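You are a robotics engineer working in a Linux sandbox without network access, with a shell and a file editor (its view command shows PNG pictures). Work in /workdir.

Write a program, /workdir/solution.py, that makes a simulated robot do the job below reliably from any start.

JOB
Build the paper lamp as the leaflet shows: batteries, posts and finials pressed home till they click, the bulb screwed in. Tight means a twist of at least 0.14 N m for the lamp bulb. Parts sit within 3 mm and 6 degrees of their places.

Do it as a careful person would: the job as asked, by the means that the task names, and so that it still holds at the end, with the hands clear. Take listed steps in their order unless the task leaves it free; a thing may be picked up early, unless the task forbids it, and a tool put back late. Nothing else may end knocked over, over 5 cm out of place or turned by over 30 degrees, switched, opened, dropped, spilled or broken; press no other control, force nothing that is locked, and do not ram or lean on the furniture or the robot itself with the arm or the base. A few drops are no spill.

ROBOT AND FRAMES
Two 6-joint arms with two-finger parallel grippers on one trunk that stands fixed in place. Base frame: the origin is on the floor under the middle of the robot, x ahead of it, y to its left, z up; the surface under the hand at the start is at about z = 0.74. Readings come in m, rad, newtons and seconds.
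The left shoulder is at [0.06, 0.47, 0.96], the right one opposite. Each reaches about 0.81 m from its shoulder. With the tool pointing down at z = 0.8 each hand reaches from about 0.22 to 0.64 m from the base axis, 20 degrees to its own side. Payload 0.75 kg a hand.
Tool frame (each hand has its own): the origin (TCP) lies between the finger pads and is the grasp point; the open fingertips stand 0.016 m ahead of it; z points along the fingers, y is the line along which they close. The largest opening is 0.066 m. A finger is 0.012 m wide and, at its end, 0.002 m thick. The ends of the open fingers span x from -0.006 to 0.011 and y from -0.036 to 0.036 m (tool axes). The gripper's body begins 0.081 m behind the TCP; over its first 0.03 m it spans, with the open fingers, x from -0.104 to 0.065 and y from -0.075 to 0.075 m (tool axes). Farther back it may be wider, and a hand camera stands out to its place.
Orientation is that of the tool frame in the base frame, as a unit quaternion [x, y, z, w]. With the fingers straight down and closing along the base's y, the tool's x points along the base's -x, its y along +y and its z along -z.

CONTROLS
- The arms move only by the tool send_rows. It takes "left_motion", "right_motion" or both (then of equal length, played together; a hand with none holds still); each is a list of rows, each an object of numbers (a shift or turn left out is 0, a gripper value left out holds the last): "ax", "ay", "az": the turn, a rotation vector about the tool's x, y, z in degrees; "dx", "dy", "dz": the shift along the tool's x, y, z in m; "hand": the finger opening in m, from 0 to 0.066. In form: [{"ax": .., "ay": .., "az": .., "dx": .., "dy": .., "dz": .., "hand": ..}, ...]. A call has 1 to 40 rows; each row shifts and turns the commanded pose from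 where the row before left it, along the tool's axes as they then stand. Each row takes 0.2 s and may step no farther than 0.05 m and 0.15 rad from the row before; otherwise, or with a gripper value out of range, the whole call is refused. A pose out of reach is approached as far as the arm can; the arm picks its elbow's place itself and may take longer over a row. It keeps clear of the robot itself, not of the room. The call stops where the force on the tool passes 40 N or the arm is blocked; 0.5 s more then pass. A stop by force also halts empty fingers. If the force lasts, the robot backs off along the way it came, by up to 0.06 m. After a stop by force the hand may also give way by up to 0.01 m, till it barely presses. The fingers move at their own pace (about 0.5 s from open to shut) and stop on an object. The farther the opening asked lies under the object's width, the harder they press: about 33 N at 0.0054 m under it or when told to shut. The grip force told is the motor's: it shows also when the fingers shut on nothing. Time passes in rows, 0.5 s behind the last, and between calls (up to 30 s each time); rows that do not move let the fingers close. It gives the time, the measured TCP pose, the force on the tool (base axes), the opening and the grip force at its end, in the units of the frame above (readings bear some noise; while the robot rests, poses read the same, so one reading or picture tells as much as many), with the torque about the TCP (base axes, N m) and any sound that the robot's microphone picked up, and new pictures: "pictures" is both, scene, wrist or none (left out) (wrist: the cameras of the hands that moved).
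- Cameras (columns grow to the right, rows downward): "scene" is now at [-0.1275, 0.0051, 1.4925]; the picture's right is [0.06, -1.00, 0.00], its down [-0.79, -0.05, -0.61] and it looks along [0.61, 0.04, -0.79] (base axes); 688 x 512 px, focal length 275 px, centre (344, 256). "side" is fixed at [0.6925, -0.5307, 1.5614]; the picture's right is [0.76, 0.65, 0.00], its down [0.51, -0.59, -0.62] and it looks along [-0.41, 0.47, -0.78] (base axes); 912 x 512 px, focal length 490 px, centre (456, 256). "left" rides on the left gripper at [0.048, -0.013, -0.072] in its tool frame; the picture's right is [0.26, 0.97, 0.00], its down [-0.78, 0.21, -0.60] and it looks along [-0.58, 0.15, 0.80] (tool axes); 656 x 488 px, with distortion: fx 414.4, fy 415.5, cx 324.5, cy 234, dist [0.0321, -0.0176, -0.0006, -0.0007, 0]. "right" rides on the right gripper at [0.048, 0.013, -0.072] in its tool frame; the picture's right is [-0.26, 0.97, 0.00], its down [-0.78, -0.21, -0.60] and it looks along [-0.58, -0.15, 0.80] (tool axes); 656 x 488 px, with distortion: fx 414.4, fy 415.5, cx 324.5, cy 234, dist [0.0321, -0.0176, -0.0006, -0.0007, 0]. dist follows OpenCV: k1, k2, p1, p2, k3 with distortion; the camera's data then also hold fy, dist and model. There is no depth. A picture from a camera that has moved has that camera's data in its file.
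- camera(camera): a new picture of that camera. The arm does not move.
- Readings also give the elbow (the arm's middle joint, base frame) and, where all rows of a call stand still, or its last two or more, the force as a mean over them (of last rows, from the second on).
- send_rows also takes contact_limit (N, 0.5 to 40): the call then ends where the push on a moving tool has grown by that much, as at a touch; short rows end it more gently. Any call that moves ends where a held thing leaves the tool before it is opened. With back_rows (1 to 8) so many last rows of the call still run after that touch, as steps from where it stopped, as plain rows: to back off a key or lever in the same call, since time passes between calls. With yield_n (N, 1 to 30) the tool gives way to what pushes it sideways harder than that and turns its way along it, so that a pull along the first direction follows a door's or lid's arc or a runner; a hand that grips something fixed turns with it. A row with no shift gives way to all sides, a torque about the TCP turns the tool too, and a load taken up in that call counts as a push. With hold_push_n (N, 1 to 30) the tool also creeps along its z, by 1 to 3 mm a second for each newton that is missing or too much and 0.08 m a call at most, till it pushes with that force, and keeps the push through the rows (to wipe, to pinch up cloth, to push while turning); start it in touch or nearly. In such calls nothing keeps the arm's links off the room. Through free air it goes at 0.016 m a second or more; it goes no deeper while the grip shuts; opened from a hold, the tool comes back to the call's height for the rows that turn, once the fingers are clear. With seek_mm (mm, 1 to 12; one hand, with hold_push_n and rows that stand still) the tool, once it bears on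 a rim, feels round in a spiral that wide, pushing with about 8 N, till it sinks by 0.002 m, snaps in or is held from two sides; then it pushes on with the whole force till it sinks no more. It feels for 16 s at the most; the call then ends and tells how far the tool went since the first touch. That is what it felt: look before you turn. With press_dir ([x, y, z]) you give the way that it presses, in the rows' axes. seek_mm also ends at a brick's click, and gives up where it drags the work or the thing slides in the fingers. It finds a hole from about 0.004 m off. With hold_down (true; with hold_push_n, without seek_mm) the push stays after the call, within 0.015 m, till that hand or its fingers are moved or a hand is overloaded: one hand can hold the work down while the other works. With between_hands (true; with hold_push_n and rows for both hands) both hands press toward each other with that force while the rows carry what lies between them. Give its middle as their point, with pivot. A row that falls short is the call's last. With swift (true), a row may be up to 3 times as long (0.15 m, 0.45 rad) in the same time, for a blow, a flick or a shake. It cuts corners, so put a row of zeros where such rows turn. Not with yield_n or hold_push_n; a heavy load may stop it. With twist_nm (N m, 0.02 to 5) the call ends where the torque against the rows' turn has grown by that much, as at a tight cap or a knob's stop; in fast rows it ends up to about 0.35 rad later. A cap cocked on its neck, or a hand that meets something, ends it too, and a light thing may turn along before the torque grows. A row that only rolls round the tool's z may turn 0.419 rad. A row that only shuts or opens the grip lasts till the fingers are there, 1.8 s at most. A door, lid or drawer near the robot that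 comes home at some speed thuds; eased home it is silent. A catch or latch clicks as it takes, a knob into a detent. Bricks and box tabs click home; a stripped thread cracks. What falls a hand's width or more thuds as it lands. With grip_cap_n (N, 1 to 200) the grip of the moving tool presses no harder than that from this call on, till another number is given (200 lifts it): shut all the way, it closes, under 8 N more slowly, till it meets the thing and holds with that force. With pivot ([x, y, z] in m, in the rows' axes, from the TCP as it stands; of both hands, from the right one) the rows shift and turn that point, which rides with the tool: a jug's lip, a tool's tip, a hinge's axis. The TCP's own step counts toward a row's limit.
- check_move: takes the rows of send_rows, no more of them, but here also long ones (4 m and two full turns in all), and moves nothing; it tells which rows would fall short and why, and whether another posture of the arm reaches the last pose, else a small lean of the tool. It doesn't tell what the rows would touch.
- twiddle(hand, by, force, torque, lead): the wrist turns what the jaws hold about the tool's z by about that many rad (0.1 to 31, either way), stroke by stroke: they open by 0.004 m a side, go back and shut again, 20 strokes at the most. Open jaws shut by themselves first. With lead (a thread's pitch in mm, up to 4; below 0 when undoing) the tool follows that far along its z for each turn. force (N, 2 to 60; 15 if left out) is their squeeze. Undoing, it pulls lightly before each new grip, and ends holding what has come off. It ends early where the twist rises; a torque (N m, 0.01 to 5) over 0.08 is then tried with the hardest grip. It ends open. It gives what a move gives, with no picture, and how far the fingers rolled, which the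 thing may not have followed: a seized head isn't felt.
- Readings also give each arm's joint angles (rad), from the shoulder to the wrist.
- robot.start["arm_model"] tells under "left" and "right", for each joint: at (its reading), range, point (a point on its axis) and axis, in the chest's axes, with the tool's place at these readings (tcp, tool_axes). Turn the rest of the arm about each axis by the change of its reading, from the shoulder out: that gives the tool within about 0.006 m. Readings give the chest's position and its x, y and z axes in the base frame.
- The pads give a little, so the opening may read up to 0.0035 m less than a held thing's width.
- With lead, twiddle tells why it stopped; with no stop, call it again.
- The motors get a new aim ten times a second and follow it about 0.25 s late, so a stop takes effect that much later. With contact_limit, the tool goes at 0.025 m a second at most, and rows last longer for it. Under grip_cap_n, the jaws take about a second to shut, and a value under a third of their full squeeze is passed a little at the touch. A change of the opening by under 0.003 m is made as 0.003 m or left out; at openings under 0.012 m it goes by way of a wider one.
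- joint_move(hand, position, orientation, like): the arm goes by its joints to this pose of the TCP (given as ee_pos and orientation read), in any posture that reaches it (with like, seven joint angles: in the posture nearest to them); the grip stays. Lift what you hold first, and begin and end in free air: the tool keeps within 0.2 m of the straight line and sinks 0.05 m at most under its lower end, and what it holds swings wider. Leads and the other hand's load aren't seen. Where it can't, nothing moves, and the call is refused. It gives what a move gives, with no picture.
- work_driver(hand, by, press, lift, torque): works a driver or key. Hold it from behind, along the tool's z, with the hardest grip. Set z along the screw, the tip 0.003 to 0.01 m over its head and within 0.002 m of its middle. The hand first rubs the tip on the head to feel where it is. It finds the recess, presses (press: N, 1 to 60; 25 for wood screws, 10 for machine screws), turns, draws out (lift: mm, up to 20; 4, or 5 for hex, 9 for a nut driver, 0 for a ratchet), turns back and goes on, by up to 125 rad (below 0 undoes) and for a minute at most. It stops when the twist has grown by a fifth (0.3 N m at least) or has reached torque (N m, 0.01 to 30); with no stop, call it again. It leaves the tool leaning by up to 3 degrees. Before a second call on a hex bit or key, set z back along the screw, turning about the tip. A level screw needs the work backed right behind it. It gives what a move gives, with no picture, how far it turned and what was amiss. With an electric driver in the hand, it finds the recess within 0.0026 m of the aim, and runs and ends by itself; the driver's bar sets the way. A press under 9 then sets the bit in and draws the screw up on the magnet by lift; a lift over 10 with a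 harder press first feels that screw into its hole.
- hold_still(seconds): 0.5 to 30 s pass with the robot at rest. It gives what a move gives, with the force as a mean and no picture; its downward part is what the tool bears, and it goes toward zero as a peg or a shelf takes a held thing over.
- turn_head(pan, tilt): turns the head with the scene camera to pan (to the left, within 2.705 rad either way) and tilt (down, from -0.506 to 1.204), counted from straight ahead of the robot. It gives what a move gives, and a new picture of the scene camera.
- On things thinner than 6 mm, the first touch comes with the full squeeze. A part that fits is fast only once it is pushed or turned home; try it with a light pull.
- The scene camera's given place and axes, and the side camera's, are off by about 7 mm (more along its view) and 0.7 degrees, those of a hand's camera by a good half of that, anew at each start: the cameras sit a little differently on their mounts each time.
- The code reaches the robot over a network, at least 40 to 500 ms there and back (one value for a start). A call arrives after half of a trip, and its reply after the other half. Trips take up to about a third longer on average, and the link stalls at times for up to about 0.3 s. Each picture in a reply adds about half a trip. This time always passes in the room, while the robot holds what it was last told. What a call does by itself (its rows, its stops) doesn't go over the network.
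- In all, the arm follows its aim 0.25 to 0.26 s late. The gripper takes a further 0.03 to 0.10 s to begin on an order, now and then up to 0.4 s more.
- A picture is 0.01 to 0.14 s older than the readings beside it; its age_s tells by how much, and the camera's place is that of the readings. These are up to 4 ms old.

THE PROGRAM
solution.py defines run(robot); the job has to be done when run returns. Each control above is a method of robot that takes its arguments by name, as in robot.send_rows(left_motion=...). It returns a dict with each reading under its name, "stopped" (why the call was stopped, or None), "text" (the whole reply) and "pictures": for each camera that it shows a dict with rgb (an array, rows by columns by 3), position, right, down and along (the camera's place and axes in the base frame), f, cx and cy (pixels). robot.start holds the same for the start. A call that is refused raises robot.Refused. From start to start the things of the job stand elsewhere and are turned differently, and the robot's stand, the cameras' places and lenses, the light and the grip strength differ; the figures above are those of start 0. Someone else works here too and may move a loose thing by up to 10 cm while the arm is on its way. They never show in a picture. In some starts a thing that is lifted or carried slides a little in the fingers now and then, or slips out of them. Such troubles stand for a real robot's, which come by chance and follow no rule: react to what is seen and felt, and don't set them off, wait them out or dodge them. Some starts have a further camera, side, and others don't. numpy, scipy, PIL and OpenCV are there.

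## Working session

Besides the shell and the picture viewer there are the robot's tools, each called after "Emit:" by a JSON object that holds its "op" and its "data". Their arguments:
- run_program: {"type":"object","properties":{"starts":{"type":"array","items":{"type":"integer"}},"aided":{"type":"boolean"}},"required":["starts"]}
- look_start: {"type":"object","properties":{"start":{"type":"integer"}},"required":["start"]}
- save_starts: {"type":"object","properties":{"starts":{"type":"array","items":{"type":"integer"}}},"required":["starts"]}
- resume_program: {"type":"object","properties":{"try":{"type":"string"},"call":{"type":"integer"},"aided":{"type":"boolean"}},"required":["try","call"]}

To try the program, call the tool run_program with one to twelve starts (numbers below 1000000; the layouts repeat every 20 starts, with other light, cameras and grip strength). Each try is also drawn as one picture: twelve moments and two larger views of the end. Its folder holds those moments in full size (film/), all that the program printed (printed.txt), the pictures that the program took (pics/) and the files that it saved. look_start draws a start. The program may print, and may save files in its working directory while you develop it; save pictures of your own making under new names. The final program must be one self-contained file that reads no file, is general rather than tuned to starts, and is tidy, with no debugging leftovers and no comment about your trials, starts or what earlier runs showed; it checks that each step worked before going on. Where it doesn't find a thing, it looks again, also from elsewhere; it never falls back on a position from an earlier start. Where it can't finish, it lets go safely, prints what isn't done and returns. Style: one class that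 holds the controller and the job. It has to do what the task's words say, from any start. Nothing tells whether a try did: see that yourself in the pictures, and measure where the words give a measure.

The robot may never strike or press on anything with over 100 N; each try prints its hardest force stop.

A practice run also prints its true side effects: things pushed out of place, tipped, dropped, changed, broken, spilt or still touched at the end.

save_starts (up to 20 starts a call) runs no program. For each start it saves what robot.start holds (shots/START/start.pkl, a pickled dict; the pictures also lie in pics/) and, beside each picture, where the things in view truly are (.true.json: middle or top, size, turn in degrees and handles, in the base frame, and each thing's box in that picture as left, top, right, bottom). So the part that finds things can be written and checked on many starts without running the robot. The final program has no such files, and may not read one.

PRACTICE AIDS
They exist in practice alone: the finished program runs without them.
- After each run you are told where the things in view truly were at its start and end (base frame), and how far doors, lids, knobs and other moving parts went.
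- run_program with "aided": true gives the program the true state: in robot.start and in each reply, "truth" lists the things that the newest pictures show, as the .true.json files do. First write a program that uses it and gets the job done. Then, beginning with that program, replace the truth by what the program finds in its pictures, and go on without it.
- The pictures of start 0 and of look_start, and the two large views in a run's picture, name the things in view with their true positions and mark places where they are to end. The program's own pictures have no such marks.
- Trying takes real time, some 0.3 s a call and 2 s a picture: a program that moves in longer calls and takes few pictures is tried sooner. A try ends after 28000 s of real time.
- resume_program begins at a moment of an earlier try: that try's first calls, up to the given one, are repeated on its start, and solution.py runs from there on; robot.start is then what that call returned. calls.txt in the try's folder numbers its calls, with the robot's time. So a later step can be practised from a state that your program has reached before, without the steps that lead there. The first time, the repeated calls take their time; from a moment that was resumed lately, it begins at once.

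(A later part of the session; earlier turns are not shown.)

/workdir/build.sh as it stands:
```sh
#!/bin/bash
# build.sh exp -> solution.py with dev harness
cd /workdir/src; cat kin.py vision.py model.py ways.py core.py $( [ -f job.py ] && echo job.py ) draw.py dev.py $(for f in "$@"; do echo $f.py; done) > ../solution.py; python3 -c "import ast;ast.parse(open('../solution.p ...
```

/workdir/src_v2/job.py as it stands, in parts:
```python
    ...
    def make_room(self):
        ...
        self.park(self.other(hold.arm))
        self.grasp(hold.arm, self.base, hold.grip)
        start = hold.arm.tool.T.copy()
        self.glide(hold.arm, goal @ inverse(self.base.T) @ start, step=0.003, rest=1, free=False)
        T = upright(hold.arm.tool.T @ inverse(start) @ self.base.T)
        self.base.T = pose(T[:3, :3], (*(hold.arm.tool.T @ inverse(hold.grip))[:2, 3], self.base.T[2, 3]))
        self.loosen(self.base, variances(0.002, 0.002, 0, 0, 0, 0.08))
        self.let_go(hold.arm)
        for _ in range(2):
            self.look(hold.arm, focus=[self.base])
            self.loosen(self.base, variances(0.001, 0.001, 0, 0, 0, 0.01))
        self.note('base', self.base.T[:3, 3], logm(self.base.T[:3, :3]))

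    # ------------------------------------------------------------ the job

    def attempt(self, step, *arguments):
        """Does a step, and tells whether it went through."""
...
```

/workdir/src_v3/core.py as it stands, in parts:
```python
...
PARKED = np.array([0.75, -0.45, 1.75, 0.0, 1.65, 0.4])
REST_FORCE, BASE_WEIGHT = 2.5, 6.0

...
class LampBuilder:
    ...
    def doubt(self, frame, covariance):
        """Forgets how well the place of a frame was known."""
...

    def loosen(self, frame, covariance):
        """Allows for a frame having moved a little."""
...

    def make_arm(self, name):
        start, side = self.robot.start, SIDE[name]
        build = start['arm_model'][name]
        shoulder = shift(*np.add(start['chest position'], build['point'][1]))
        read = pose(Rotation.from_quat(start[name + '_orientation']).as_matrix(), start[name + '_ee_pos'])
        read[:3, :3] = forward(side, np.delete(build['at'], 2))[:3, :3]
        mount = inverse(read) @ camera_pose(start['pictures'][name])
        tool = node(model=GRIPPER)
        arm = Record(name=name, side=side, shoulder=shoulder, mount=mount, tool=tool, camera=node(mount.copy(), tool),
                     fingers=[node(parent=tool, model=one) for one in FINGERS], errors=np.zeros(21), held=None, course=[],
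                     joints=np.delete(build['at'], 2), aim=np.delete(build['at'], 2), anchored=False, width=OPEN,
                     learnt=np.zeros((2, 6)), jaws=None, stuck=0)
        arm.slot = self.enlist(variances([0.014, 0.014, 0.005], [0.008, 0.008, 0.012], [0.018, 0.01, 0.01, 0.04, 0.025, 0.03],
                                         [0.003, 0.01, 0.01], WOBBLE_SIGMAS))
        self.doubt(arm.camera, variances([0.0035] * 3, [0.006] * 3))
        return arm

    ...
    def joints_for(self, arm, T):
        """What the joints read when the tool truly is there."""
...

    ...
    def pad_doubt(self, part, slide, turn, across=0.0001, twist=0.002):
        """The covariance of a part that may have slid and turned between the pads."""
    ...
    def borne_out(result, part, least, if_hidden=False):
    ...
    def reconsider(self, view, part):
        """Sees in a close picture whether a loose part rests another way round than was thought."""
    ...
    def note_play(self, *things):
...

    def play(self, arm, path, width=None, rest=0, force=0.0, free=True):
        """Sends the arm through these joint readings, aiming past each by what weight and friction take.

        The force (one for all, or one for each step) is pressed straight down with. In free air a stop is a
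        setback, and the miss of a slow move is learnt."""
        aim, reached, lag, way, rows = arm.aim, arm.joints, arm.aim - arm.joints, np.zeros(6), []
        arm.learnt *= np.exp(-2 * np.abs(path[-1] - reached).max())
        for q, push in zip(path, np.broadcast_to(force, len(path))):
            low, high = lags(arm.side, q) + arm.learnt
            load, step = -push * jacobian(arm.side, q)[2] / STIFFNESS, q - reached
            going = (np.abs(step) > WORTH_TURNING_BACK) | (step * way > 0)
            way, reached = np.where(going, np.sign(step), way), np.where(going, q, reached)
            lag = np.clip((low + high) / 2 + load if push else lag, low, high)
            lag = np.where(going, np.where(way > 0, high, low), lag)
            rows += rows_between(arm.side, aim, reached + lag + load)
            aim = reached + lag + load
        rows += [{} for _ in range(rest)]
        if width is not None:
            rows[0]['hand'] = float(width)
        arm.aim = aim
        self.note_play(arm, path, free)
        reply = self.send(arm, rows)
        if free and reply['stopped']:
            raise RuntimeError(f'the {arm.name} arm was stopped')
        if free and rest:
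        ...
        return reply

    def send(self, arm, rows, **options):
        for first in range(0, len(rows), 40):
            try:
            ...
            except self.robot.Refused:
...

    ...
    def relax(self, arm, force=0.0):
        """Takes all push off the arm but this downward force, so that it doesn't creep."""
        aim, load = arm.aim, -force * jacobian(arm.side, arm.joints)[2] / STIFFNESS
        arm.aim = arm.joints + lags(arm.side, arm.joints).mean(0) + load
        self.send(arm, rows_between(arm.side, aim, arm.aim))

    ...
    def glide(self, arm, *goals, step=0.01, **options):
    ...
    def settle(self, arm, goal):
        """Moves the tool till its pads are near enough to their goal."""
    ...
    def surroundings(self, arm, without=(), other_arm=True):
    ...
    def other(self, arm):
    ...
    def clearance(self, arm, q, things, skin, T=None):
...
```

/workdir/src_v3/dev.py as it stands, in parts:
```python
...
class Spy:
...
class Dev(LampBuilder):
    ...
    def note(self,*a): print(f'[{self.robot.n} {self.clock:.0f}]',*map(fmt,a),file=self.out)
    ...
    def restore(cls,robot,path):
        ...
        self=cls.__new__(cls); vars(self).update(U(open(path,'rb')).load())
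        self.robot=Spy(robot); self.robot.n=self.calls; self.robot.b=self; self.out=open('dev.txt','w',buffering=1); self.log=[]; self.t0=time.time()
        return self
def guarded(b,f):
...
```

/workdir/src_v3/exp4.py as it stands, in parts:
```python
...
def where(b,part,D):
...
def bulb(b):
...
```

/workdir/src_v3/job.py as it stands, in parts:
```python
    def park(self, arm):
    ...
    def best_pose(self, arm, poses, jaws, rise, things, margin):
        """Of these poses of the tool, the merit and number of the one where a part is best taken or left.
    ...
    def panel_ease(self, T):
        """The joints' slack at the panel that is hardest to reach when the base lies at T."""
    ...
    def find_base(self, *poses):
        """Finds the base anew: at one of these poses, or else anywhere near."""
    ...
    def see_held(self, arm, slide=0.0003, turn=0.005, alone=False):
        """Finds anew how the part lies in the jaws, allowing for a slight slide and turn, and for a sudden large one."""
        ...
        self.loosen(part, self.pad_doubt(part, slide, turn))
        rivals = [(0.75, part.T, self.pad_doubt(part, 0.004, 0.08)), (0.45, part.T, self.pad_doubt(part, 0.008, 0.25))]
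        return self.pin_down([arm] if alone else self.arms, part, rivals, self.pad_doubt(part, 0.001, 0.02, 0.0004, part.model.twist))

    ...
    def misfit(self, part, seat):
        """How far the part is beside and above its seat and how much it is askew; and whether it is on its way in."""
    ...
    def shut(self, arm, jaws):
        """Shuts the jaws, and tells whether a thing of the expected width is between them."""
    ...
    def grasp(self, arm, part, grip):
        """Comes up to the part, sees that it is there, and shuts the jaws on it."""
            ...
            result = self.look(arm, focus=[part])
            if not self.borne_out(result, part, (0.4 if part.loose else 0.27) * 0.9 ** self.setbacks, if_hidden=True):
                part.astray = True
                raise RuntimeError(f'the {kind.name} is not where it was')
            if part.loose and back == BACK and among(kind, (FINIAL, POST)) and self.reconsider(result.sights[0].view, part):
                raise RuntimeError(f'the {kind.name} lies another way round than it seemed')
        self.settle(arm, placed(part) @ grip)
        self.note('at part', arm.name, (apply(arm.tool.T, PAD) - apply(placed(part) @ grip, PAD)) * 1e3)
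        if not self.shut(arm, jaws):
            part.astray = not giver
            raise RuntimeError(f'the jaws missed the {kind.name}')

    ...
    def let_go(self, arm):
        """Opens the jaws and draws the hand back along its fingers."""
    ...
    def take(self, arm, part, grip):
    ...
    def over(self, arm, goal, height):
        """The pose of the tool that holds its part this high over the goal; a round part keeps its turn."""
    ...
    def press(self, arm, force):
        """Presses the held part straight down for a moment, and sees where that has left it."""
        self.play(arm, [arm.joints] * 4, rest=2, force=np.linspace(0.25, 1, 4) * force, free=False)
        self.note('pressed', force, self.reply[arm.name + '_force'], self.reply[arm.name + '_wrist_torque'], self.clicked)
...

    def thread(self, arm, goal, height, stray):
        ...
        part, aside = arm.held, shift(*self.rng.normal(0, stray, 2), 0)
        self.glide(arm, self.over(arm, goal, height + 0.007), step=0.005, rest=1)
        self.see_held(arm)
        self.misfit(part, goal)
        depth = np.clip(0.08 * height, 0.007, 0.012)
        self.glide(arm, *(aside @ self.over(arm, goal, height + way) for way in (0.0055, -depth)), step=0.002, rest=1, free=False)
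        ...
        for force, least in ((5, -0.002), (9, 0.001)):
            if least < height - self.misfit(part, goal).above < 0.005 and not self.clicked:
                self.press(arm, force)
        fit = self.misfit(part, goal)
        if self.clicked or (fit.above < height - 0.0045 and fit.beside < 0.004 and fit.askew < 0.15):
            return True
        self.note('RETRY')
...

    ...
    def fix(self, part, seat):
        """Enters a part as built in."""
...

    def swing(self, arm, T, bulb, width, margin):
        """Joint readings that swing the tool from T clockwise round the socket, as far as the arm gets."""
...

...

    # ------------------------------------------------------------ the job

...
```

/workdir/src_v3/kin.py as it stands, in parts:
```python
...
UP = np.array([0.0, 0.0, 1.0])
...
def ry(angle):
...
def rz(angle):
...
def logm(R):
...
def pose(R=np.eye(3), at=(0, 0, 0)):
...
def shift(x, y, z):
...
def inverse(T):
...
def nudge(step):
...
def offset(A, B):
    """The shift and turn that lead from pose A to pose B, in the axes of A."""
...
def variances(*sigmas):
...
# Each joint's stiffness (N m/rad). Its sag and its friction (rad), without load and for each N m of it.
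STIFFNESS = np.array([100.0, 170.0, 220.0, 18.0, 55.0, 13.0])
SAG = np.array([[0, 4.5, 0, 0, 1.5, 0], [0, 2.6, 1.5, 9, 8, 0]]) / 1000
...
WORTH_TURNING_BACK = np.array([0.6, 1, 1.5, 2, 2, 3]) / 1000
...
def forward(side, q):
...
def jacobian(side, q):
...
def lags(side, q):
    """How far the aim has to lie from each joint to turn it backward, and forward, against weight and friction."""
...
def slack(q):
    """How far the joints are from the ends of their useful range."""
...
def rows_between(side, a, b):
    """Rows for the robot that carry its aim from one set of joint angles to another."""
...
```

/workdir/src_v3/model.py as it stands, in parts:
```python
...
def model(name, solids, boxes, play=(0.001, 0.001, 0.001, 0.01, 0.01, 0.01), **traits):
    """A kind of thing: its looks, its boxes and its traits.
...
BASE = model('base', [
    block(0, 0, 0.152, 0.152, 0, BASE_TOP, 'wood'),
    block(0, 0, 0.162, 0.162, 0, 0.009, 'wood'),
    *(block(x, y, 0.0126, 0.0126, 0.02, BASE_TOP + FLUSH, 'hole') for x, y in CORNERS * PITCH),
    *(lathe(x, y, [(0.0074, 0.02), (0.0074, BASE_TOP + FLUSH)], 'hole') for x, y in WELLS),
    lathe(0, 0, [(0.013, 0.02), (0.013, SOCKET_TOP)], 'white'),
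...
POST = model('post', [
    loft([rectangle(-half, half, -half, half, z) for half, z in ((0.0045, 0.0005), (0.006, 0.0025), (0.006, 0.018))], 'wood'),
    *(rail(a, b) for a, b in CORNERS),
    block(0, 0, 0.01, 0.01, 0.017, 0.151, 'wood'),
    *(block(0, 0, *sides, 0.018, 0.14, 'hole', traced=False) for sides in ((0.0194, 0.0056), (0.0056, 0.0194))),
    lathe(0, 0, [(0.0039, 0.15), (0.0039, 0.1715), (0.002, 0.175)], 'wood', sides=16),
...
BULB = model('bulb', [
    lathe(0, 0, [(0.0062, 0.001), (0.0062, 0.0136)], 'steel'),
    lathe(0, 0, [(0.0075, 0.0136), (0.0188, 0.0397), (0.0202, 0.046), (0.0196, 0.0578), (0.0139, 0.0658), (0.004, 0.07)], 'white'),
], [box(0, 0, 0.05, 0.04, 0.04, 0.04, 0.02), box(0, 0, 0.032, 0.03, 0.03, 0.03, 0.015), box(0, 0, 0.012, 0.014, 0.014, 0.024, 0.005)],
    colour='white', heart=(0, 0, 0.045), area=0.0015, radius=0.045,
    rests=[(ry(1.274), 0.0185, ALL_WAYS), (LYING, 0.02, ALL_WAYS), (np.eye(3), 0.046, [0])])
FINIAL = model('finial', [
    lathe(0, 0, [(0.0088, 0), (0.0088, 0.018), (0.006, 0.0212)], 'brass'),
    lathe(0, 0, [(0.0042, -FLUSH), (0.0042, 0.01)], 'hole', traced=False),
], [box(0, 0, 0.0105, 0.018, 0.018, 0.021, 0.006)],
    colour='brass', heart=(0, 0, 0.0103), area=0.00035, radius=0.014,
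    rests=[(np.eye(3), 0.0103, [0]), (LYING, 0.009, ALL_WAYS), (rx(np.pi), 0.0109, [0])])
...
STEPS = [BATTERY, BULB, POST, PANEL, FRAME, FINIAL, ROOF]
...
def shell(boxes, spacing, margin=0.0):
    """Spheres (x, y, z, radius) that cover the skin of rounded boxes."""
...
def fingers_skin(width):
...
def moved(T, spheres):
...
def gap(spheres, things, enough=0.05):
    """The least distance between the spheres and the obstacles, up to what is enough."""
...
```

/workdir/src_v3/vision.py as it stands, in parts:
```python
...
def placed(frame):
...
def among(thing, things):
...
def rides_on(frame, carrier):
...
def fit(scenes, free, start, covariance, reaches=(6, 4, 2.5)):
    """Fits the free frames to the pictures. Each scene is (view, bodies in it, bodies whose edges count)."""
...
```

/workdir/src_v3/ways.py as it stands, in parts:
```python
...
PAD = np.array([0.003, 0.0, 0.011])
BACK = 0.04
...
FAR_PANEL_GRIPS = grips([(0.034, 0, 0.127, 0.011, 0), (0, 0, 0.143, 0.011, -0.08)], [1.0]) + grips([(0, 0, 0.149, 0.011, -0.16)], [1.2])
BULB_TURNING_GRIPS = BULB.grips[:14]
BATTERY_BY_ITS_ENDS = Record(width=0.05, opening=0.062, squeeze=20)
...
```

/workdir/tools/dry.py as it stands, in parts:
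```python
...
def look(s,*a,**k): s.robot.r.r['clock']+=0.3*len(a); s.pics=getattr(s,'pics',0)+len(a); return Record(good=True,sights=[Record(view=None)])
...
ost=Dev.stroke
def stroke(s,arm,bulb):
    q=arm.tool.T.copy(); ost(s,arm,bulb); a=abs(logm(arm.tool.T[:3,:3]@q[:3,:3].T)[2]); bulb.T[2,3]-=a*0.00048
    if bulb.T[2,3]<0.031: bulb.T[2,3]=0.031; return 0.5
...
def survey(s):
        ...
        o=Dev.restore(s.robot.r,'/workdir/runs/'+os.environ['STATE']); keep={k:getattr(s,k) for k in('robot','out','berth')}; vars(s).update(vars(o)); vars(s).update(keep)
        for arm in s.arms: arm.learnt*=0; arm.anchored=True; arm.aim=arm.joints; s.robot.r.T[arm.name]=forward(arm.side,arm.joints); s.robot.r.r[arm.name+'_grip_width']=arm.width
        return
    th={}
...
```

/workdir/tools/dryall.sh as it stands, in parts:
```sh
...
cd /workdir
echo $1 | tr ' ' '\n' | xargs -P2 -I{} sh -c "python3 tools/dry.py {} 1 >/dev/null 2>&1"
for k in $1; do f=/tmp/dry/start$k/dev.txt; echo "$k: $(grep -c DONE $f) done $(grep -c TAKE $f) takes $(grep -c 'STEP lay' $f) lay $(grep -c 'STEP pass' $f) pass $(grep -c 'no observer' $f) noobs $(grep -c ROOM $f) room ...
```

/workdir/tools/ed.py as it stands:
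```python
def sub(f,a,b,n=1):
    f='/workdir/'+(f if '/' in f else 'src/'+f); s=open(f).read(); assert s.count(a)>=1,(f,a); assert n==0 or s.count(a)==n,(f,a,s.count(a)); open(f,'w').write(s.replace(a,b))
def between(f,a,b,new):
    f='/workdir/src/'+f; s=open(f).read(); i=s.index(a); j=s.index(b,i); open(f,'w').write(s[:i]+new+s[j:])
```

```bash
cd /workdir && cat > /tmp/e1.py <<'EOF'
exec(open('/workdir/tools/ed.py').read())
sub('kin.py','220.0, 18.0, 55.0, 13.0]','220.0, 50.0, 115.0, 13.0]')
sub('core.py',"learnt=np.zeros((2, 6)), jaws=None","learnt=np.zeros((2, 6)), usual=np.zeros((2, 6)), jaws=None")
between('core.py','    def play(self','    def send(self','''    def play(self, arm, path, width=None, rest=0, force=0.0, free=True, tries=6):
        """Sends the arm through these joint readings, aiming past each by what weight and friction take.

        The force (one for all, or one for each step) is pressed straight down with. The friction of a nearly
        straight elbow reads as a large force, so there the arm goes on after a stop. In free air any other stop
        is a setback, and the miss is learnt: mostly for this place, a little for all."""
        aim, reached, lag, way, rows = arm.aim, arm.joints, arm.aim - arm.joints, np.zeros(6), []
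        arm.learnt = arm.usual + (arm.learnt - arm.usual) * np.exp(-2 * np.abs(path[-1] - reached).max())
        for q, push in zip(path, np.broadcast_to(force, len(path))):
            low, high = lags(arm.side, q) + arm.learnt
            load, step = -push * jacobian(arm.side, q)[2] / STIFFNESS, q - reached
            going = (np.abs(step) > WORTH_TURNING_BACK) | (step * way > 0)
            way, reached = np.where(going, np.sign(step), way), np.where(going, q, reached)
            lag = np.clip((low + high) / 2 + load if push else lag, low, high)
            lag = np.where(going, np.where(way > 0, high, low), lag)
            rows += rows_between(arm.side, aim, reached + lag + load)
            aim = reached + lag + load
        rows += [{} for _ in range(rest)]
        if width is not None:
            rows[0]['hand'] = float(width)
        arm.aim = aim
        self.note_play(arm, path, free)
        reply = self.send(arm, rows)
        if reply['stopped'] and tries > 1 and arm.joints[2] < NEARLY_STRAIGHT + 0.04 * abs(force):
            return self.play(arm, path[np.abs(path - arm.joints).sum(1).argmin():], width, rest, force, free, tries - 1)
        if free and reply['stopped']:
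            raise RuntimeError(f'the {arm.name} arm was stopped')
        if free:
            lesson = np.clip(reached - arm.joints, -MOST_LAG, MOST_LAG) * (way != 0) * np.where([way < 0, way > 0], 0.72, 0.52)
            arm.learnt, arm.usual = np.clip([arm.learnt + lesson, arm.usual + lesson / 4], -MOST_LAG, MOST_LAG)
        return reply

''')
sub('core.py',"REST_FORCE, BASE_WEIGHT = 2.5, 6.0","REST_FORCE, NEARLY_STRAIGHT, MOST_LAG = 2.5, 0.8, 0.02")
sub('core.py',"arm.aim = arm.joints + lags(arm.side, arm.joints).mean(0) + load","arm.aim = arm.joints + (lags(arm.side, arm.joints) + arm.learnt).mean(0) + load")
sub('job.py',"force=np.linspace(0.25, 1, 4) * force, free=False)","force=np.linspace(0.25, 1, 4) * force, free=False, tries=1)")
# see_held
sub('job.py',"""        rivals = [(0.75, part.T, self.pad_doubt(part, 0.004, 0.08)), (0.45, part.T, self.pad_doubt(part, 0.008, 0.25))]
""","""        wide, pad = self.pad_doubt(part, 0.008, 0.25), shift(*PAD)
        rivals = [(0.75, part.T, self.pad_doubt(part, 0.004, 0.08)), (0.45, part.T, wide)]
        rivals += [(0.3, pad @ pose(ry(turn)) @ inverse(pad) @ part.T, wide) for turn in (0.5, -0.5, 1, -1, 1.5, -1.5)]
""")
# grasp
between('job.py',"            if not self.borne_out(result, part, (0.4 if part.loose else 0.27)","        self.settle(arm, placed(part) @ grip)","""            if part.loose and back == BACK and among(kind, (FINIAL, POST)) and self.reconsider(result.sights[0].view, part):
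                raise RuntimeError(f'the {kind.name} lies another way round than it seemed')
            if not self.borne_out(result, part, (0.4 if part.loose else 0.27) * 0.9 ** self.setbacks, if_hidden=True):
                part.astray = True
                raise RuntimeError(f'the {kind.name} is not where it was')
""")
# thread
between('job.py',"        self.glide(arm, self.over(arm, goal, height + 0.007), step=0.005, rest=1)","        depth = np.clip(0.08 * height","""        for _ in range(2):
            if self.misfit(part, goal).askew > 0.25:
                raise RuntimeError(f'the {part.model.name} has turned in the jaws')
            self.glide(arm, self.over(arm, goal, height + 0.007), step=0.005, rest=1)
            self.see_held(arm)
            if self.misfit(part, goal).beside < 0.0015:
                break
""")
sub('job.py',"""            if least < height - self.misfit(part, goal).above < 0.005 and not self.clicked:
""","""            fit = self.misfit(part, goal)
            if least < height - fit.above < 0.005 and fit.beside < 0.003 and not self.clicked:
""")
EOF
python3 /tmp/e1.py && grep -n "rival\|JUMP\|misfit fin\|RETRY\|SETBACK\|pressed" runs/017_start139/dev.txt | sed -n '/^[0-9]*:\[78[0-9]/,/^[0-9]*:\[88[0-9]/p' | cut -c1-170 | head -90
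```

```text
(no output)
```

```bash
cd /workdir && grep -n "rival\|JUMP\|misfit fin\|RETRY\|SETBACK\|pressed\|TAKE fin\|STEP\|DONE" runs/017_start139/dev.txt | awk -F'[][ ]' '$2>1000' | cut -c1-150 | head -130
```

```text
988:[1003 1535] rival 0.1567 60.39 0.1314 58.27 [-0.  -1.8  1.6 -0.7 -0.   0.1]
989:[1003 1535] rival 0.1567 60.39 0.2157 56.11 [-0.  -1.6  5.5 81.4  0.   0.3]
990:[1003 1535] misfit finial [-1.4 -1.4 14.1] [ 17.  -8. 129.]
991:[1003 1535] misfit finial [-1.4 -1.4 14.1] [ 17.  -8. 129.]
992:[1003 1535] RETRY
994:[1006 1537] rival 0.1618 63.14 0.163 61.28 [ 0.  -1.9  0.6  6.2  0.1  0.1]
995:[1006 1537] rival 0.1618 63.14 0.1816 55.52 [   0.    -6.5    0.2 -404.6   -0.1   -1.3]
997:[1009 1539] rival 0.1458 63.38 0.1561 58.13 [-0.  -1.6  2.1  3.7  0.1  0. ]
998:[1009 1539] rival 0.1458 63.38 0.2091 56.65 [   0.    -6.2   -0.  -386.    -0.    -1.3]
999:[1009 1539] misfit finial [-2.4 -1.5 22.4] [   7.   -4. -122.]
1001:[1012 1543] rival 0.1293 62.96 0.1757 56.74 [-0.  -2.5  5.  -3.2 -0.1 -0. ]
1002:[1012 1543] rival 0.1293 62.96 0.1687 55.83 [-0.  -1.3  5.3 76.1 -0.1  0.3]
1003:[1012 1543] misfit finial [-0.8 -2.2 12.9] [  11.   -2. -116.]
1004:[1013 1545] pressed 5 [-2.1, -4.9, 4.3] [0.25, -0.15, -0.11] False
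1006:[1016 1546] rival 0.1293 58.14 0.1501 63.06 [ 0.  -2.3 -2.  20.5 -0.2  0.1]
1007:[1016 1546] rival 0.1293 58.14 0.3003 55.07 [ -0.   -0.5   5.8 104.1  -0.1   0.4]
1008:[1016 1546] misfit finial [-2.6 -8.8  3.2] [-34.  -6. -94.]
1009:[1016 1546] misfit finial [-2.6 -8.8  3.2] [-34.  -6. -94.]
1010:[1016 1546] RETRY
1012:[1019 1548] rival 0.2072 65.41 0.1375 58.38 [-0.  -2.7  2.2  1.9  0.3  0. ]
1013:[1019 1548] rival 0.2072 65.41 0.2601 64.28 [  -0.    -4.4   -0.5 -223.3    0.2   -0.8]
1014:[1019 1548] SETBACK the finial does not go in
1016:[1019 1548] misfit finial [-4.5 -8.6 27.5] [-30. -12. -82.]
1017:[1019 1548] STEP lay_down right -0.9198 
1019:[1021 1560] rival 0.06387 37.76 0.3715 36.77 [ 0.1 -2.1  2.5 -2.1  0.3 -0.1]
1020:[1021 1560] rival 0.06387 37.76 0.2862 43.49 [  0.1  -7.2   6.1 178.3   0.4   0.5]
1028:[1035 1587] TAKE finial [-0.1645 -0.3743  0.0006] right z [-0.6212  0.3587 -0.6967] at [-0.0006  0.0004  0.0108] put_in 4.266
1037:[1046 1603] rival 0.7113 51.15 0.6655 53.52 [ -0.2  -0.1  -0.9  -7.7 -16.3  -0.1]
1039:[1046 1603] STEP put_in right 1.833 0
1041:[1051 1613] rival 0.5143 77.3 0.5097 76.9 [ 0.1 -0.1 -0.  -5.  -8.4  0. ]
1044:[1054 1615] rival 0.5068 77.19 0.5139 77.54 [-0.   0.  -0.1 -2.6 -4.5  0. ]
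1045:[1054 1615] misfit finial [-2.5 -5.7 23.4] [ 3.  2. 26.]
1047:[1057 1620] rival 0.4282 76.32 0.4584 76.36 [ 0.1 -0.1  0.1 -4.8 -8.1 -0. ]
1048:[1057 1620] rival 0.4282 76.32 0.4684 74 [-0.1  0.1 -0.2  1.   1.9  0. ]
1049:[1057 1620] misfit finial [-1.1 -2.5 11.7] [ 8.  9. 30.]
1050:[1058 1622] pressed 5 [7.8, 6.6, 8.1] [0.29, -0.41, -0.18] False
1052:[1061 1623] rival 0.4439 77.6 0.4602 75.87 [-0.1  0.   0.   1.   2.6  0.1]
1053:[1061 1623] rival 0.4439 77.6 0.4665 75.52 [-0.1  0.1  0.   3.2  6.3  0.1]
1054:[1061 1623] misfit finial [ 0.4 -5.5 11.4] [29.  1. 44.]
1055:[1061 1623] misfit finial [ 0.4 -5.5 11.4] [29.  1. 44.]
1056:[1061 1623] RETRY
1058:[1064 1625] rival 0.519 78.35 0.5263 75.87 [ 0.  -0.   0.2  1.9  3.1 -0. ]
1060:[1067 1628] rival 0.5448 77.66 0.5484 78.16 [ 0.   0.  -0.1 -1.6 -2.7  0.1]
1061:[1067 1628] misfit finial [-1.2 -3.5 21.6] [ 4.  5. 58.]
1063:[1070 1631] rival 0.4389 77.61 0.4608 77.2 [ 0.1 -0.   0.2  0.2  0.6  0.1]
1064:[1070 1631] rival 0.4389 77.61 0.4516 77.17 [ 0.1 -0.   0.2  0.1  0.5  0.1]
1065:[1070 1631] misfit finial [ 0.4 -1.2  8.5] [ 8. -0. 66.]
1066:[1071 1634] pressed 5 [18.8, 17.6, 8.1] [0.1, -0.05, -0.03] False
1068:[1074 1635] rival 0.344 78.81 0.4032 74.69 [-0.4  0.3 -0.  17.  28.8  0.1]
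1069:[1074 1635] rival 0.344 78.81 0.3879 76.79 [-0.7  0.5  1.5 50.6 87.1  0.2]
1070:[1074 1635] misfit finial [ 1.5 -1.   2.2] [ 17. -12.  81.]
1071:[1074 1635] misfit finial [ 1.5 -1.   2.2] [ 17. -12.  81.]
1072:[1074 1635] misfit finial [ 1.5 -1.   2.2] [ 17. -12.  81.]
1073:[1074 1635] misfit finial [ 1.5 -1.   2.2] [ 17. -12.  81.]
1074:[1075 1638] pressed 12 [12.0, 10.3, 18.0] [0.3, -0.15, -0.05] False
1076:[1078 1639] rival 0.1175 51.68 0.4541 81.16 [-4.   2.3  6.5 32.8 56.7  0.1]
1077:[1078 1639] JUMP
1079:[1078 1639] misfit finial [ 0.6 -0.4  1.9] [58. 20. 96.]
1081:[1079 1642] pressed 16.2 [2.0, 2.9, 1.1] [-0.19, 0.18, 0.12] False
1083:[1082 1643] rival 0.4759 81.04 0.5065 79.95 [-0.1  0.1  1.7 26.2 46.   0. ]
1084:[1082 1643] misfit finial [0.4 0.2 2.5] [ 73.  19. 100.]
1085:[1083 1646] pressed 20.4 [13.6, 13.5, 26.0] [0.69, -0.08, -0.2] False
1087:[1086 1646] rival 0.4603 80.61 0.5124 80.43 [ 0.1 -0.   1.7 20.7 36.   0.1]
1088:[1086 1646] misfit finial [ 1.2 -0.   2.8] [ 81.  10. 112.]
1090:[1087 1649] pressed 25.2 [-0.9, -0.6, 0.3] [-0.22, 0.18, 0.15] False
1092:[1090 1650] rival 0.4562 79.59 0.5083 79.47 [ 0.2 -0.1  1.9 17.3 30.4  0. ]
1093:[1090 1650] misfit finial [0.8 0.2 3.5] [ 89.   9. 119.]
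1095:[1095 1654] rival 0.4824 86.33 0.4028 88.23 [  -0.7   -1.3   -2.9  -90.6    2.5 -120.8]
1097:[1095 1654] misfit finial [0.4 1.4 3.8] [ 90.  -2. 122.]
1098:[1095 1654] misfit finial [0.4 1.4 3.8] [ 90.  -2. 122.]
1106:[1109 1677] misfit finial [-0.6 -0.5  2.6] [ 62.  -1. 118.]
1107:[1109 1677] misfit finial [-0.6 -0.5  2.6] [ 62.  -1. 118.]
1108:[1110 1680] pressed 12 [6.9, -6.1, 16.7] [-0.3, -0.49, -0.18] False
1110:[1113 1680] rival 0.06689 35.9 0.6856 72.3 [  1.4   5.5   7.   57.8 -15.4   0.1]
1111:[1113 1680] JUMP
1113:[1113 1680] misfit finial [-0.5 -0.3  2.2] [100. -21. 117.]
1115:[1114 1684] pressed 16.2 [5.5, -7.9, 4.0] [0.34, 0.47, 0.15] True
1117:[1117 1684] rival 0.6556 64.69 0.6767 64.97 [  0.    0.   -0.1 -34.3   9.1  -0.1]
1118:[1117 1684] misfit finial [-0.3 -0.4  1.5] [ 89. -30. 115.]
1120:[1122 1689] rival 0.7633 98.89 0.8458 98.13 [  -0.3    0.1   -1.2  -87.1   28.8 -113.8]
1122:[1122 1689] misfit finial [ 0.1 -0.3  2. ] [ 87. -29. 114.]
1123:[1122 1689] DONE finial
1125:[1122 1689] TAKE finial [ 0.0482 -0.2492  0.0008] right z [ 0.7833  0.     -0.6216] at [0.0008 0.     0.0109] put_in 3.571
1135:[1136 1715] STEP put_in right 1.592 0
1139:[1144 1728] misfit finial [ 0.1  1.2 21.1] [-7. -9. 15.]
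1141:[1147 1732] misfit finial [ 1.5 -0.6 11.7] [ -5. -11.  15.]
1142:[1148 1734] pressed 5 [-3.2, -9.6, 2.3] [0.22, -0.11, 0.06] False
1144:[1151 1735] rival 0.6991 64.77 0.6819 64.78 [ 0.1  0.  -0.   0.4 -1.8 -0. ]
1145:[1151 1735] misfit finial [-0.9  0.4  1.8] [-8.  9. 11.]
1146:[1151 1735] misfit finial [-0.9  0.4  1.8] [-8.  9. 11.]
1147:[1151 1735] misfit finial [-0.9  0.4  1.8] [-8.  9. 11.]
1148:[1151 1735] misfit finial [-0.9  0.4  1.8] [-8.  9. 11.]
1150:[1152 1738] pressed 12 [-1.6, -12.4, 12.4] [0.41, -0.42, 0.23] True
1152:[1155 1739] rival 0.214 35.06 0.5156 63.03 [  2.1  -0.    3.4  -0.2 -34.9   0. ]
1153:[1155 1739] JUMP
1155:[1155 1739] misfit finial [-0.1  0.7  0.5] [ -6. -13.   9.]
1157:[1160 1744] rival 0.8255 83.96 0.8292 83.8 [-0.1  0.1 -0.   5.6  7.9 -8.1]
1159:[1160 1744] misfit finial [-0.1  0.6  0.5] [-6. -8.  8.]
1160:[1160 1744] DONE finial
1162:[1160 1744] TAKE finial [ 0.0584 -0.3711  0.0092] right z [ 0.9975  0.     -0.0707] at [0.001  0.     0.0114] put_in 3.813
1172:[1172 1765] STEP put_in right 1.785 0
1176:[1181 1782] misfit finial [ 0.3 -1.1 24.7] [ -2. -13.  10.]
1178:[1184 1785] misfit finial [-0.4  0.3 10.6] [ 2. -8. 12.]
1179:[1185 1788] pressed 5 [3.6, 8.2, 4.6] [0.14, -0.36, -0.1] False
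1181:[1188 1789] rival 0.6329 64.73 0.775 64.93 [  1.3  -0.    0.1  -0.2 -85.4   0.4]
1182:[1188 1789] JUMP
1184:[1188 1789] misfit finial [-0.8 -0.7  4.1] [ 11. -81.   9.]
1185:[1188 1789] misfit finial [-0.8 -0.7  4.1] [ 11. -81.   9.]
1186:[1188 1789] misfit finial [-0.8 -0.7  4.1] [ 11. -81.   9.]
1187:[1188 1789] misfit finial [-0.8 -0.7  4.1] [ 11. -81.   9.]
1188:[1189 1792] pressed 12 [5.0, 15.4, 17.8] [-0.08, 0.01, 0.0] False
1190:[1192 1792] rival 0.0655 43.55 0.7111 55.19 [ 3.3  0.   6.7 -0.1  2.2 -0. ]
1191:[1192 1792] JUMP
1193:[1192 1792] misfit finial [-0.3 -0.5  2.2] [ 12. -44.  13.]
1194:[1193 1795] pressed 16.2 [6.9, 14.6, 24.8] [-0.14, -0.83, 0.02] False
1196:[1196 1796] rival 0.7457 54.5 0.7405 54.99 [ 0.  -0.   0.   0.1 -0.7  0. ]
1197:[1196 1796] misfit finial [-0.6 -0.5  1.9] [ 17. -17.   9.]
1198:[1197 1799] pressed 20.4 [7.7, 13.1, 31.5] [-0.03, -1.27, 0.14] False
1200:[1200 1800] rival 0.7147 54.67 0.7301 54.18 [-0.1  0.   0.   0.2  2.2 -0. ]
1201:[1200 1800] misfit finial [-0.7 -0.7  1.9] [27. 15.  1.]
1203:[1201 1802] pressed 25.2 [0.5, -1.4, 1.2] [0.13, -0.06, -0.1] False
1205:[1204 1803] rival 0.6859 54.77 0.7086 55.16 [-0.1 -0.   0.   0.   7.2 -0. ]
1206:[1204 1803] misfit finial [-1.  -0.3  3.1] [47. 39. -1.]
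1208:[1209 1808] rival 0.8218 85.94 0.8581 91.37 [  0.3  -0.3   0.1 -43.4 -33.3   1.7]
1210:[1209 1808] misfit finial [-0.2  0.7  1.4] [44. 33. -2.]
1211:[1209 1808] misfit finial [-0.2  0.7  1.4] [44. 33. -2.]
1218:[1224 1838] rival 0.6944 81.23 0.5375 78.46 [ 0.1 -0.3  1.4 12.6 -8.7 -0.3]
1220:[1224 1838] misfit finial [ 0.4 -0.   3.7] [31. 33.  2.]
1221:[1224 1838] misfit finial [ 0.4 -0.   3.7] [31. 33.  2.]
1223:[1225 1841] pressed 12 [-0.2, -4.4, 14.7] [-0.45, -0.17, 0.13] True
```

```bash
cd /workdir && cat > /tmp/e2.py <<'EOF'
exec(open('/workdir/tools/ed.py').read())
between('job.py','    def swing(self','    # ------------------------------------------------------------ the job','''    def swing(self, arm, T, bulb, width, margin, steps=18, aside=np.zeros(3)):
        """Joint readings that swing the tool from T clockwise round the socket, and a little aside, as far as the arm gets."""
        things, path = self.surroundings(arm, [bulb], other_arm=False), []
        for step in range(steps):
            turn = self.base.T @ pose(rz(-0.14 * step)) @ inverse(self.base.T)
            q = self.joints_for(arm, shift(*(aside * min(step / 4, 1))) @ turn @ T)
            if slack(q) < margin or self.clearance(arm, q, things, fingers_skin(width)) < 0.006:
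                break
            if path and np.abs(q - path[-1]).max() > 0.45:
                break
            path.append(q)
        return path

    def stroke(self, arm, bulb, steps, place):
        """Turns the bulb once, bearing down and drawing the base back to its place. Tells the twist at the end, friction and all."""
        path = self.swing(arm, arm.tool.T, bulb, BULB.width, 0.04, steps, np.clip(place - self.base.T[:3, 3], -0.002, 0.002) * [1, 1, 0])
        if len(path) < 4:
            raise RuntimeError('there is no room to turn the bulb')
        reply = self.play(arm, [arm.joints] * 2 + path, rest=3, force=5, free=False)
        torque = np.array(reply[arm.name + '_wrist_torque'])
        twist = torque @ (UP - forward(arm.side, arm.joints)[:3, 2]) / 2
        self.note('stroke', len(path), twist, reply[arm.name + '_force'], torque, arm.width, 'q2', min(q[2] for q in path), 'base', self.base.T[:2, 3], logm(self.base.T[:3, :3])[2])
        return None if reply['stopped'] else twist

    def screw_in(self, bulb, seat):
        """Turns the bulb stroke by stroke till the pads slip on it against a twist well beyond what is asked."""
        bulb.T, bulb.parent, bulb.loose = shift(0, 0, self.misfit(bulb, seat).above) @ seat, self.base, False
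        starts = [(sum(min(q[2] / NEARLY_STRAIGHT, 1) for q in self.swing(arm, placed(bulb) @ grip, bulb, BULB.opening, 0.18))
                   - 6 * np.hypot(*grip[:2, 2]), arm, grip)
                  for arm in self.arms for _, first in BULB_TURNING_GRIPS for grip in BULB.ways @ first]
        _, arm, grip = max(starts, key=lambda start: start[0] + self.rng.normal(0, self.setbacks))
        self.park(self.other(arm))
        self.doubt(bulb, variances(0.0005, 0.0005, 0.0015, 0.02, 0.02, 0.001))
        self.grasp(arm, bulb, grip)
        twists, tight, place = [], 0, self.base.T[:3, 3]
        for _ in range(36):
            steps = 8 if tight or self.misfit(bulb, seat).above < 0.0006 else 18
            twist = self.stroke(arm, bulb, steps, place)
            self.relax(arm)
            self.send(arm, [{'hand': BULB.opening}])
            if twist is not None:
                twists.append(twist)
                usual = np.median(twists[:max(len(twists) - 1 - tight, 1)]) if len(twists) > 3 else 0.15
                tight = tight + 1 if twist > min(usual, 0.25) + 0.17 else 0
                start = self.base.T @ shift(*bulb.T[:3, 3]) @ grip
                self.play(arm, self.swing(arm, start, bulb, BULB.opening, 0.05, steps)[::-2] or [arm.joints], rest=1)
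            self.loosen(self.base, variances(0.0015, 0.0015, 0, 0, 0, 0.03))
            self.loosen(bulb, variances(0, 0, 0.0015, 0.003, 0.003, 0))
            self.look(arm, focus=[self.base, bulb])
            if tight >= 2 and self.misfit(bulb, seat).above < 0.0025 + 0.0005 * (tight - 2):
                self.let_go(arm)
                return self.fix(bulb, seat)
            self.settle(arm, self.base.T @ shift(*bulb.T[:3, 3]) @ grip)
            if not self.shut(arm, BULB):
                bulb.astray = True
                raise RuntimeError('the jaws missed the bulb')
        raise RuntimeError('the bulb does not get tight')

    def better_place(self):
        """A pose near the base's first one that brings the far panel within easier reach, if there is need and room."""
        ease, now = self.panel_ease(self.base.T), logm(self.base.T[:3, :3])[2]
        self.note('ease', ease)
        if ease > 0.22:
            return None
        built = [part for part in self.parts if rides_on(part, self.base)]
        things, skin = self.surroundings(self.left, built + self.fixtures[:1], other_arm=False), shell(BASE.boxes, 0.012)
        goals = [(ease + 0.02, None)]
        for (x, y), turn in product(BASE_SHIFTS, np.arange(-4, 6) * 0.092):
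            T = pose(rz(turn), (x, y, 0))
            room = min(gap(moved(self.base.T @ nudge(offset(self.base.T, T) * t), skin), things) for t in (0.35, 0.7, 1))
            if room > 0.005:
                effort = np.hypot(x, y) + 0.1 * abs(turn - now)
                goals.append((min(self.panel_ease(T), 0.32) - effort + 3 * min(room, 0.015) - 0.045, T))
        return max(goals, key=lambda option: option[0])[1]

    def make_room(self):
        """Shifts and turns the base a little while the far panel is out of easy reach, with the elbow bent as far as may be."""
        for _ in range(3):
            goal = self.better_place()
            if goal is None:
                return
            self.note('ROOM', goal[:3, 3], logm(goal[:3, :3]), self.panel_ease(goal))
            things, holds = self.surroundings(self.left, [self.base], other_arm=False), []
            for arm, grip in [(arm, G) for arm in self.arms if arm.held is None for _, grip in BASE.grips for G in BASE.ways @ grip]:
                first, last = (self.joints_for(arm, T @ grip) for T in (self.base.T, goal))
                if slack(last) > 40 * self.margin and np.abs(last - first).max() < 1.5:
                    best = self.best_pose(arm, [self.base.T @ grip], BASE, 0.0, things, self.margin)
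                    if best is not None:
                        holds.append(Record(merit=best[0] + 4 * min(first[2], last[2], 1.15), arm=arm, grip=grip))
            if not holds:
                raise RuntimeError('the base is out of reach')
            hold = max(holds, key=lambda hold: hold.merit)
            self.note('HOLD', hold.arm.name, hold.grip[:3, 2], self.joints_for(hold.arm, self.base.T @ hold.grip), self.joints_for(hold.arm, goal @ hold.grip))
            self.move_base(hold.arm, hold.grip, goal)

    def move_base(self, arm, grip, goal):
        """Lifts the base just off the mat by its socket, and sets it down at the goal."""
        self.park(self.other(arm))
        self.grasp(arm, self.base, grip)
        before, start, up = self.base.T, arm.tool.T.copy(), shift(0, 0, 0.006)
        end = goal @ inverse(before) @ start
        self.base.astray = True
        for pull in (6, 8, 10):
            self.glide(arm, up @ start, step=0.002, rest=2, force=-pull, free=False)
            self.note('pull', pull, (arm.tool.T - start)[:3, 3] * 1e3, self.reply[arm.name + '_force'])
            if arm.tool.T[2, 3] > start[2, 3] + 0.004:
                break
        for T, force in ((up @ end, -pull), (end, 0)):
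            self.glide(arm, T, step=0.003, rest=2, force=force, free=False)
            self.note('carried', offset(T, arm.tool.T) * 1e3, self.reply[arm.name + '_force'])
        self.base.T = pose(goal[:3, :3], (*goal[:2, 3], before[2, 3]))
        self.let_go(arm)
        self.find_base(*(before @ nudge(offset(before, self.base.T) * t) for t in (1, 0.7, 0.35, 0)))

''')
sub('ways.py',"BULB_TURNING_GRIPS =","BASE_SHIFTS = [(x, y) for x in (0, -0.014, -0.028, -0.039) for y in (-0.012, 0, 0.012)]\nBULB_TURNING_GRIPS =")
sub('dev.py',"        self.robot=Spy(robot); self.robot.n=self.calls;","        for arm in self.arms: vars(arm).setdefault('usual',np.zeros((2,6)))\n        self.robot=Spy(robot); self.robot.n=self.calls;")
sub('tools/dry.py',"def stroke(s,arm,bulb):\n    q=arm.tool.T.copy(); ost(s,arm,bulb);","def stroke(s,arm,bulb,*r):\n    q=arm.tool.T.copy(); ost(s,arm,bulb,*r);")
sub('tools/dry.py',"arm.learnt*=0;","arm.learnt*=0; arm.usual*=0;")
EOF
python3 /tmp/e2.py && ./build.sh full && ls shots | tr '\n' ' ' && time tools/dryall.sh "17 3 10 1" && grep -h "ROOM\|HOLD\|ease\|pull\|carried" /tmp/dry/start{17,3,10}/dev.txt
```

```text
0 1 10 11 12 13 14 15 16 17 18 19 2 3 4 5 6 7 8 9 17: 17 done 19 takes 2 lay 2 pass 0 noobs 2 room |   | [517 1320] pics 332 cpu 87.81
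3: 17 done 18 takes 1 lay 2 pass 0 noobs 1 room |   | [451 1179] pics 312 cpu 62.24
10: 17 done 19 takes 2 lay 2 pass 0 noobs 1 room |   | [431 1144] pics 304 cpu 100.8
1: 17 done 17 takes 0 lay 0 pass 0 noobs 1 room |   | [409 1114] pics 298 cpu 48.43
[4 5] ease -0.4
[4 5] ROOM [0.    0.012 0.   ] [0.   0.   0.46] 0.06201
[4 5] HOLD left [ 0.3587 -0.6212 -0.6967] [ 0.6424  1.0674  0.8975  0.6269  0.5025 -0.8558] [ 0.7462  0.999   1.0383 -0.358   0.3302  0.4514]
[9 17] pull 6 [-0.0012 -0.0035  5.9892] [-0.1, 0.8, -0.5]
[10 22] carried [ 0.085  -0.0263 -0.0403  0.0356  0.1908 -0.0661] [-0.1, 0.8, -0.5]
[11 23] carried [ 0.0062 -0.0749 -0.      0.0894 -0.0247 -0.0574] [-0.1, 0.8, -0.5]
[16 38] ease 0.06201
[74 189] ease 0.06201
[74 189] ROOM [-0.028  0.012  0.   ] [0.   0.   0.46] 0.2066
[74 189] HOLD right [ 0.8415  0.     -0.5403] [ 0.8262  1.0554  1.0439 -1.3414  0.3146  1.5343] [ 0.865   0.9907  1.182  -1.5484  0.338   1.7747]
[80 208] pull 6 [-0.0026 -0.0016  5.9964] [0.9, 0.2, -0.6]
[81 211] carried [ 0.0059  0.0006 -0.0012  0.0009  0.0115  0.0156] [0.9, 0.2, -0.6]
[82 213] carried [-0.012  -0.0617 -0.0008  0.3181 -0.0646  0.0174] [0.9, 0.2, -0.6]
[86 222] ease 0.2066
[4 6] ease -0.4
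[4 6] ROOM [-0.014  0.012  0.   ] [0.    0.    0.368] 0.3054
[4 6] HOLD right [ 0.5579  0.3221 -0.7648] [ 0.8354  0.9369  1.1126 -0.4624  0.459   0.662 ] [ 0.7796  0.9158  1.1556  0.1954  0.3799 -0.2676]
[9 16] pull 6 [0.0706 0.1134 6.1896] [-0.2, 0.7, 0.3]
[10 21] carried [-0.0094  0.0521  0.002  -0.0228 -0.0894  0.1016] [-0.2, 0.7, 0.3]
[11 22] carried [ 0.2566  0.1309  0.064  -0.1413  0.5095  0.0744] [-0.2, 0.7, 0.3]
[15 31] ease 0.3054
[73 190] ease 0.3054
[4 5] ease -0.4
[4 5] ROOM [-0.014  0.012  0.   ] [0.    0.    0.276] 0.3817
[4 5] HOLD left [ 0.2823 -0.489  -0.8253] [ 0.6479  0.8626  1.2167  0.4389  0.5429 -0.7173] [ 0.7072  0.782   1.3796  0.0968  0.3827 -0.1427]
[9 16] pull 6 [-0.1242  0.0927  5.8134] [-0.1, 0.5, -0.1]
[10 19] carried [ 0.0053 -0.0075  0.003   0.0077  0.0139  0.0068] [-0.1, 0.5, -0.1]
[11 21] carried [-0.2143 -0.0052 -0.0491 -0.0098 -0.4444  0.0318] [-0.1, 0.5, -0.1]
[15 29] ease 0.3817
[72 181] ease 0.3817
real	2m51.788s
user	4m59.490s
sys	0m0.724s
```

```bash
cd /workdir && cat > src/exp12.py <<'EOF'
STEPS[:]=STEPS[:2]
def run(robot): guarded(Dev(robot),Dev.build)
EOF
./build.sh exp12
```

```text
(no output)
```

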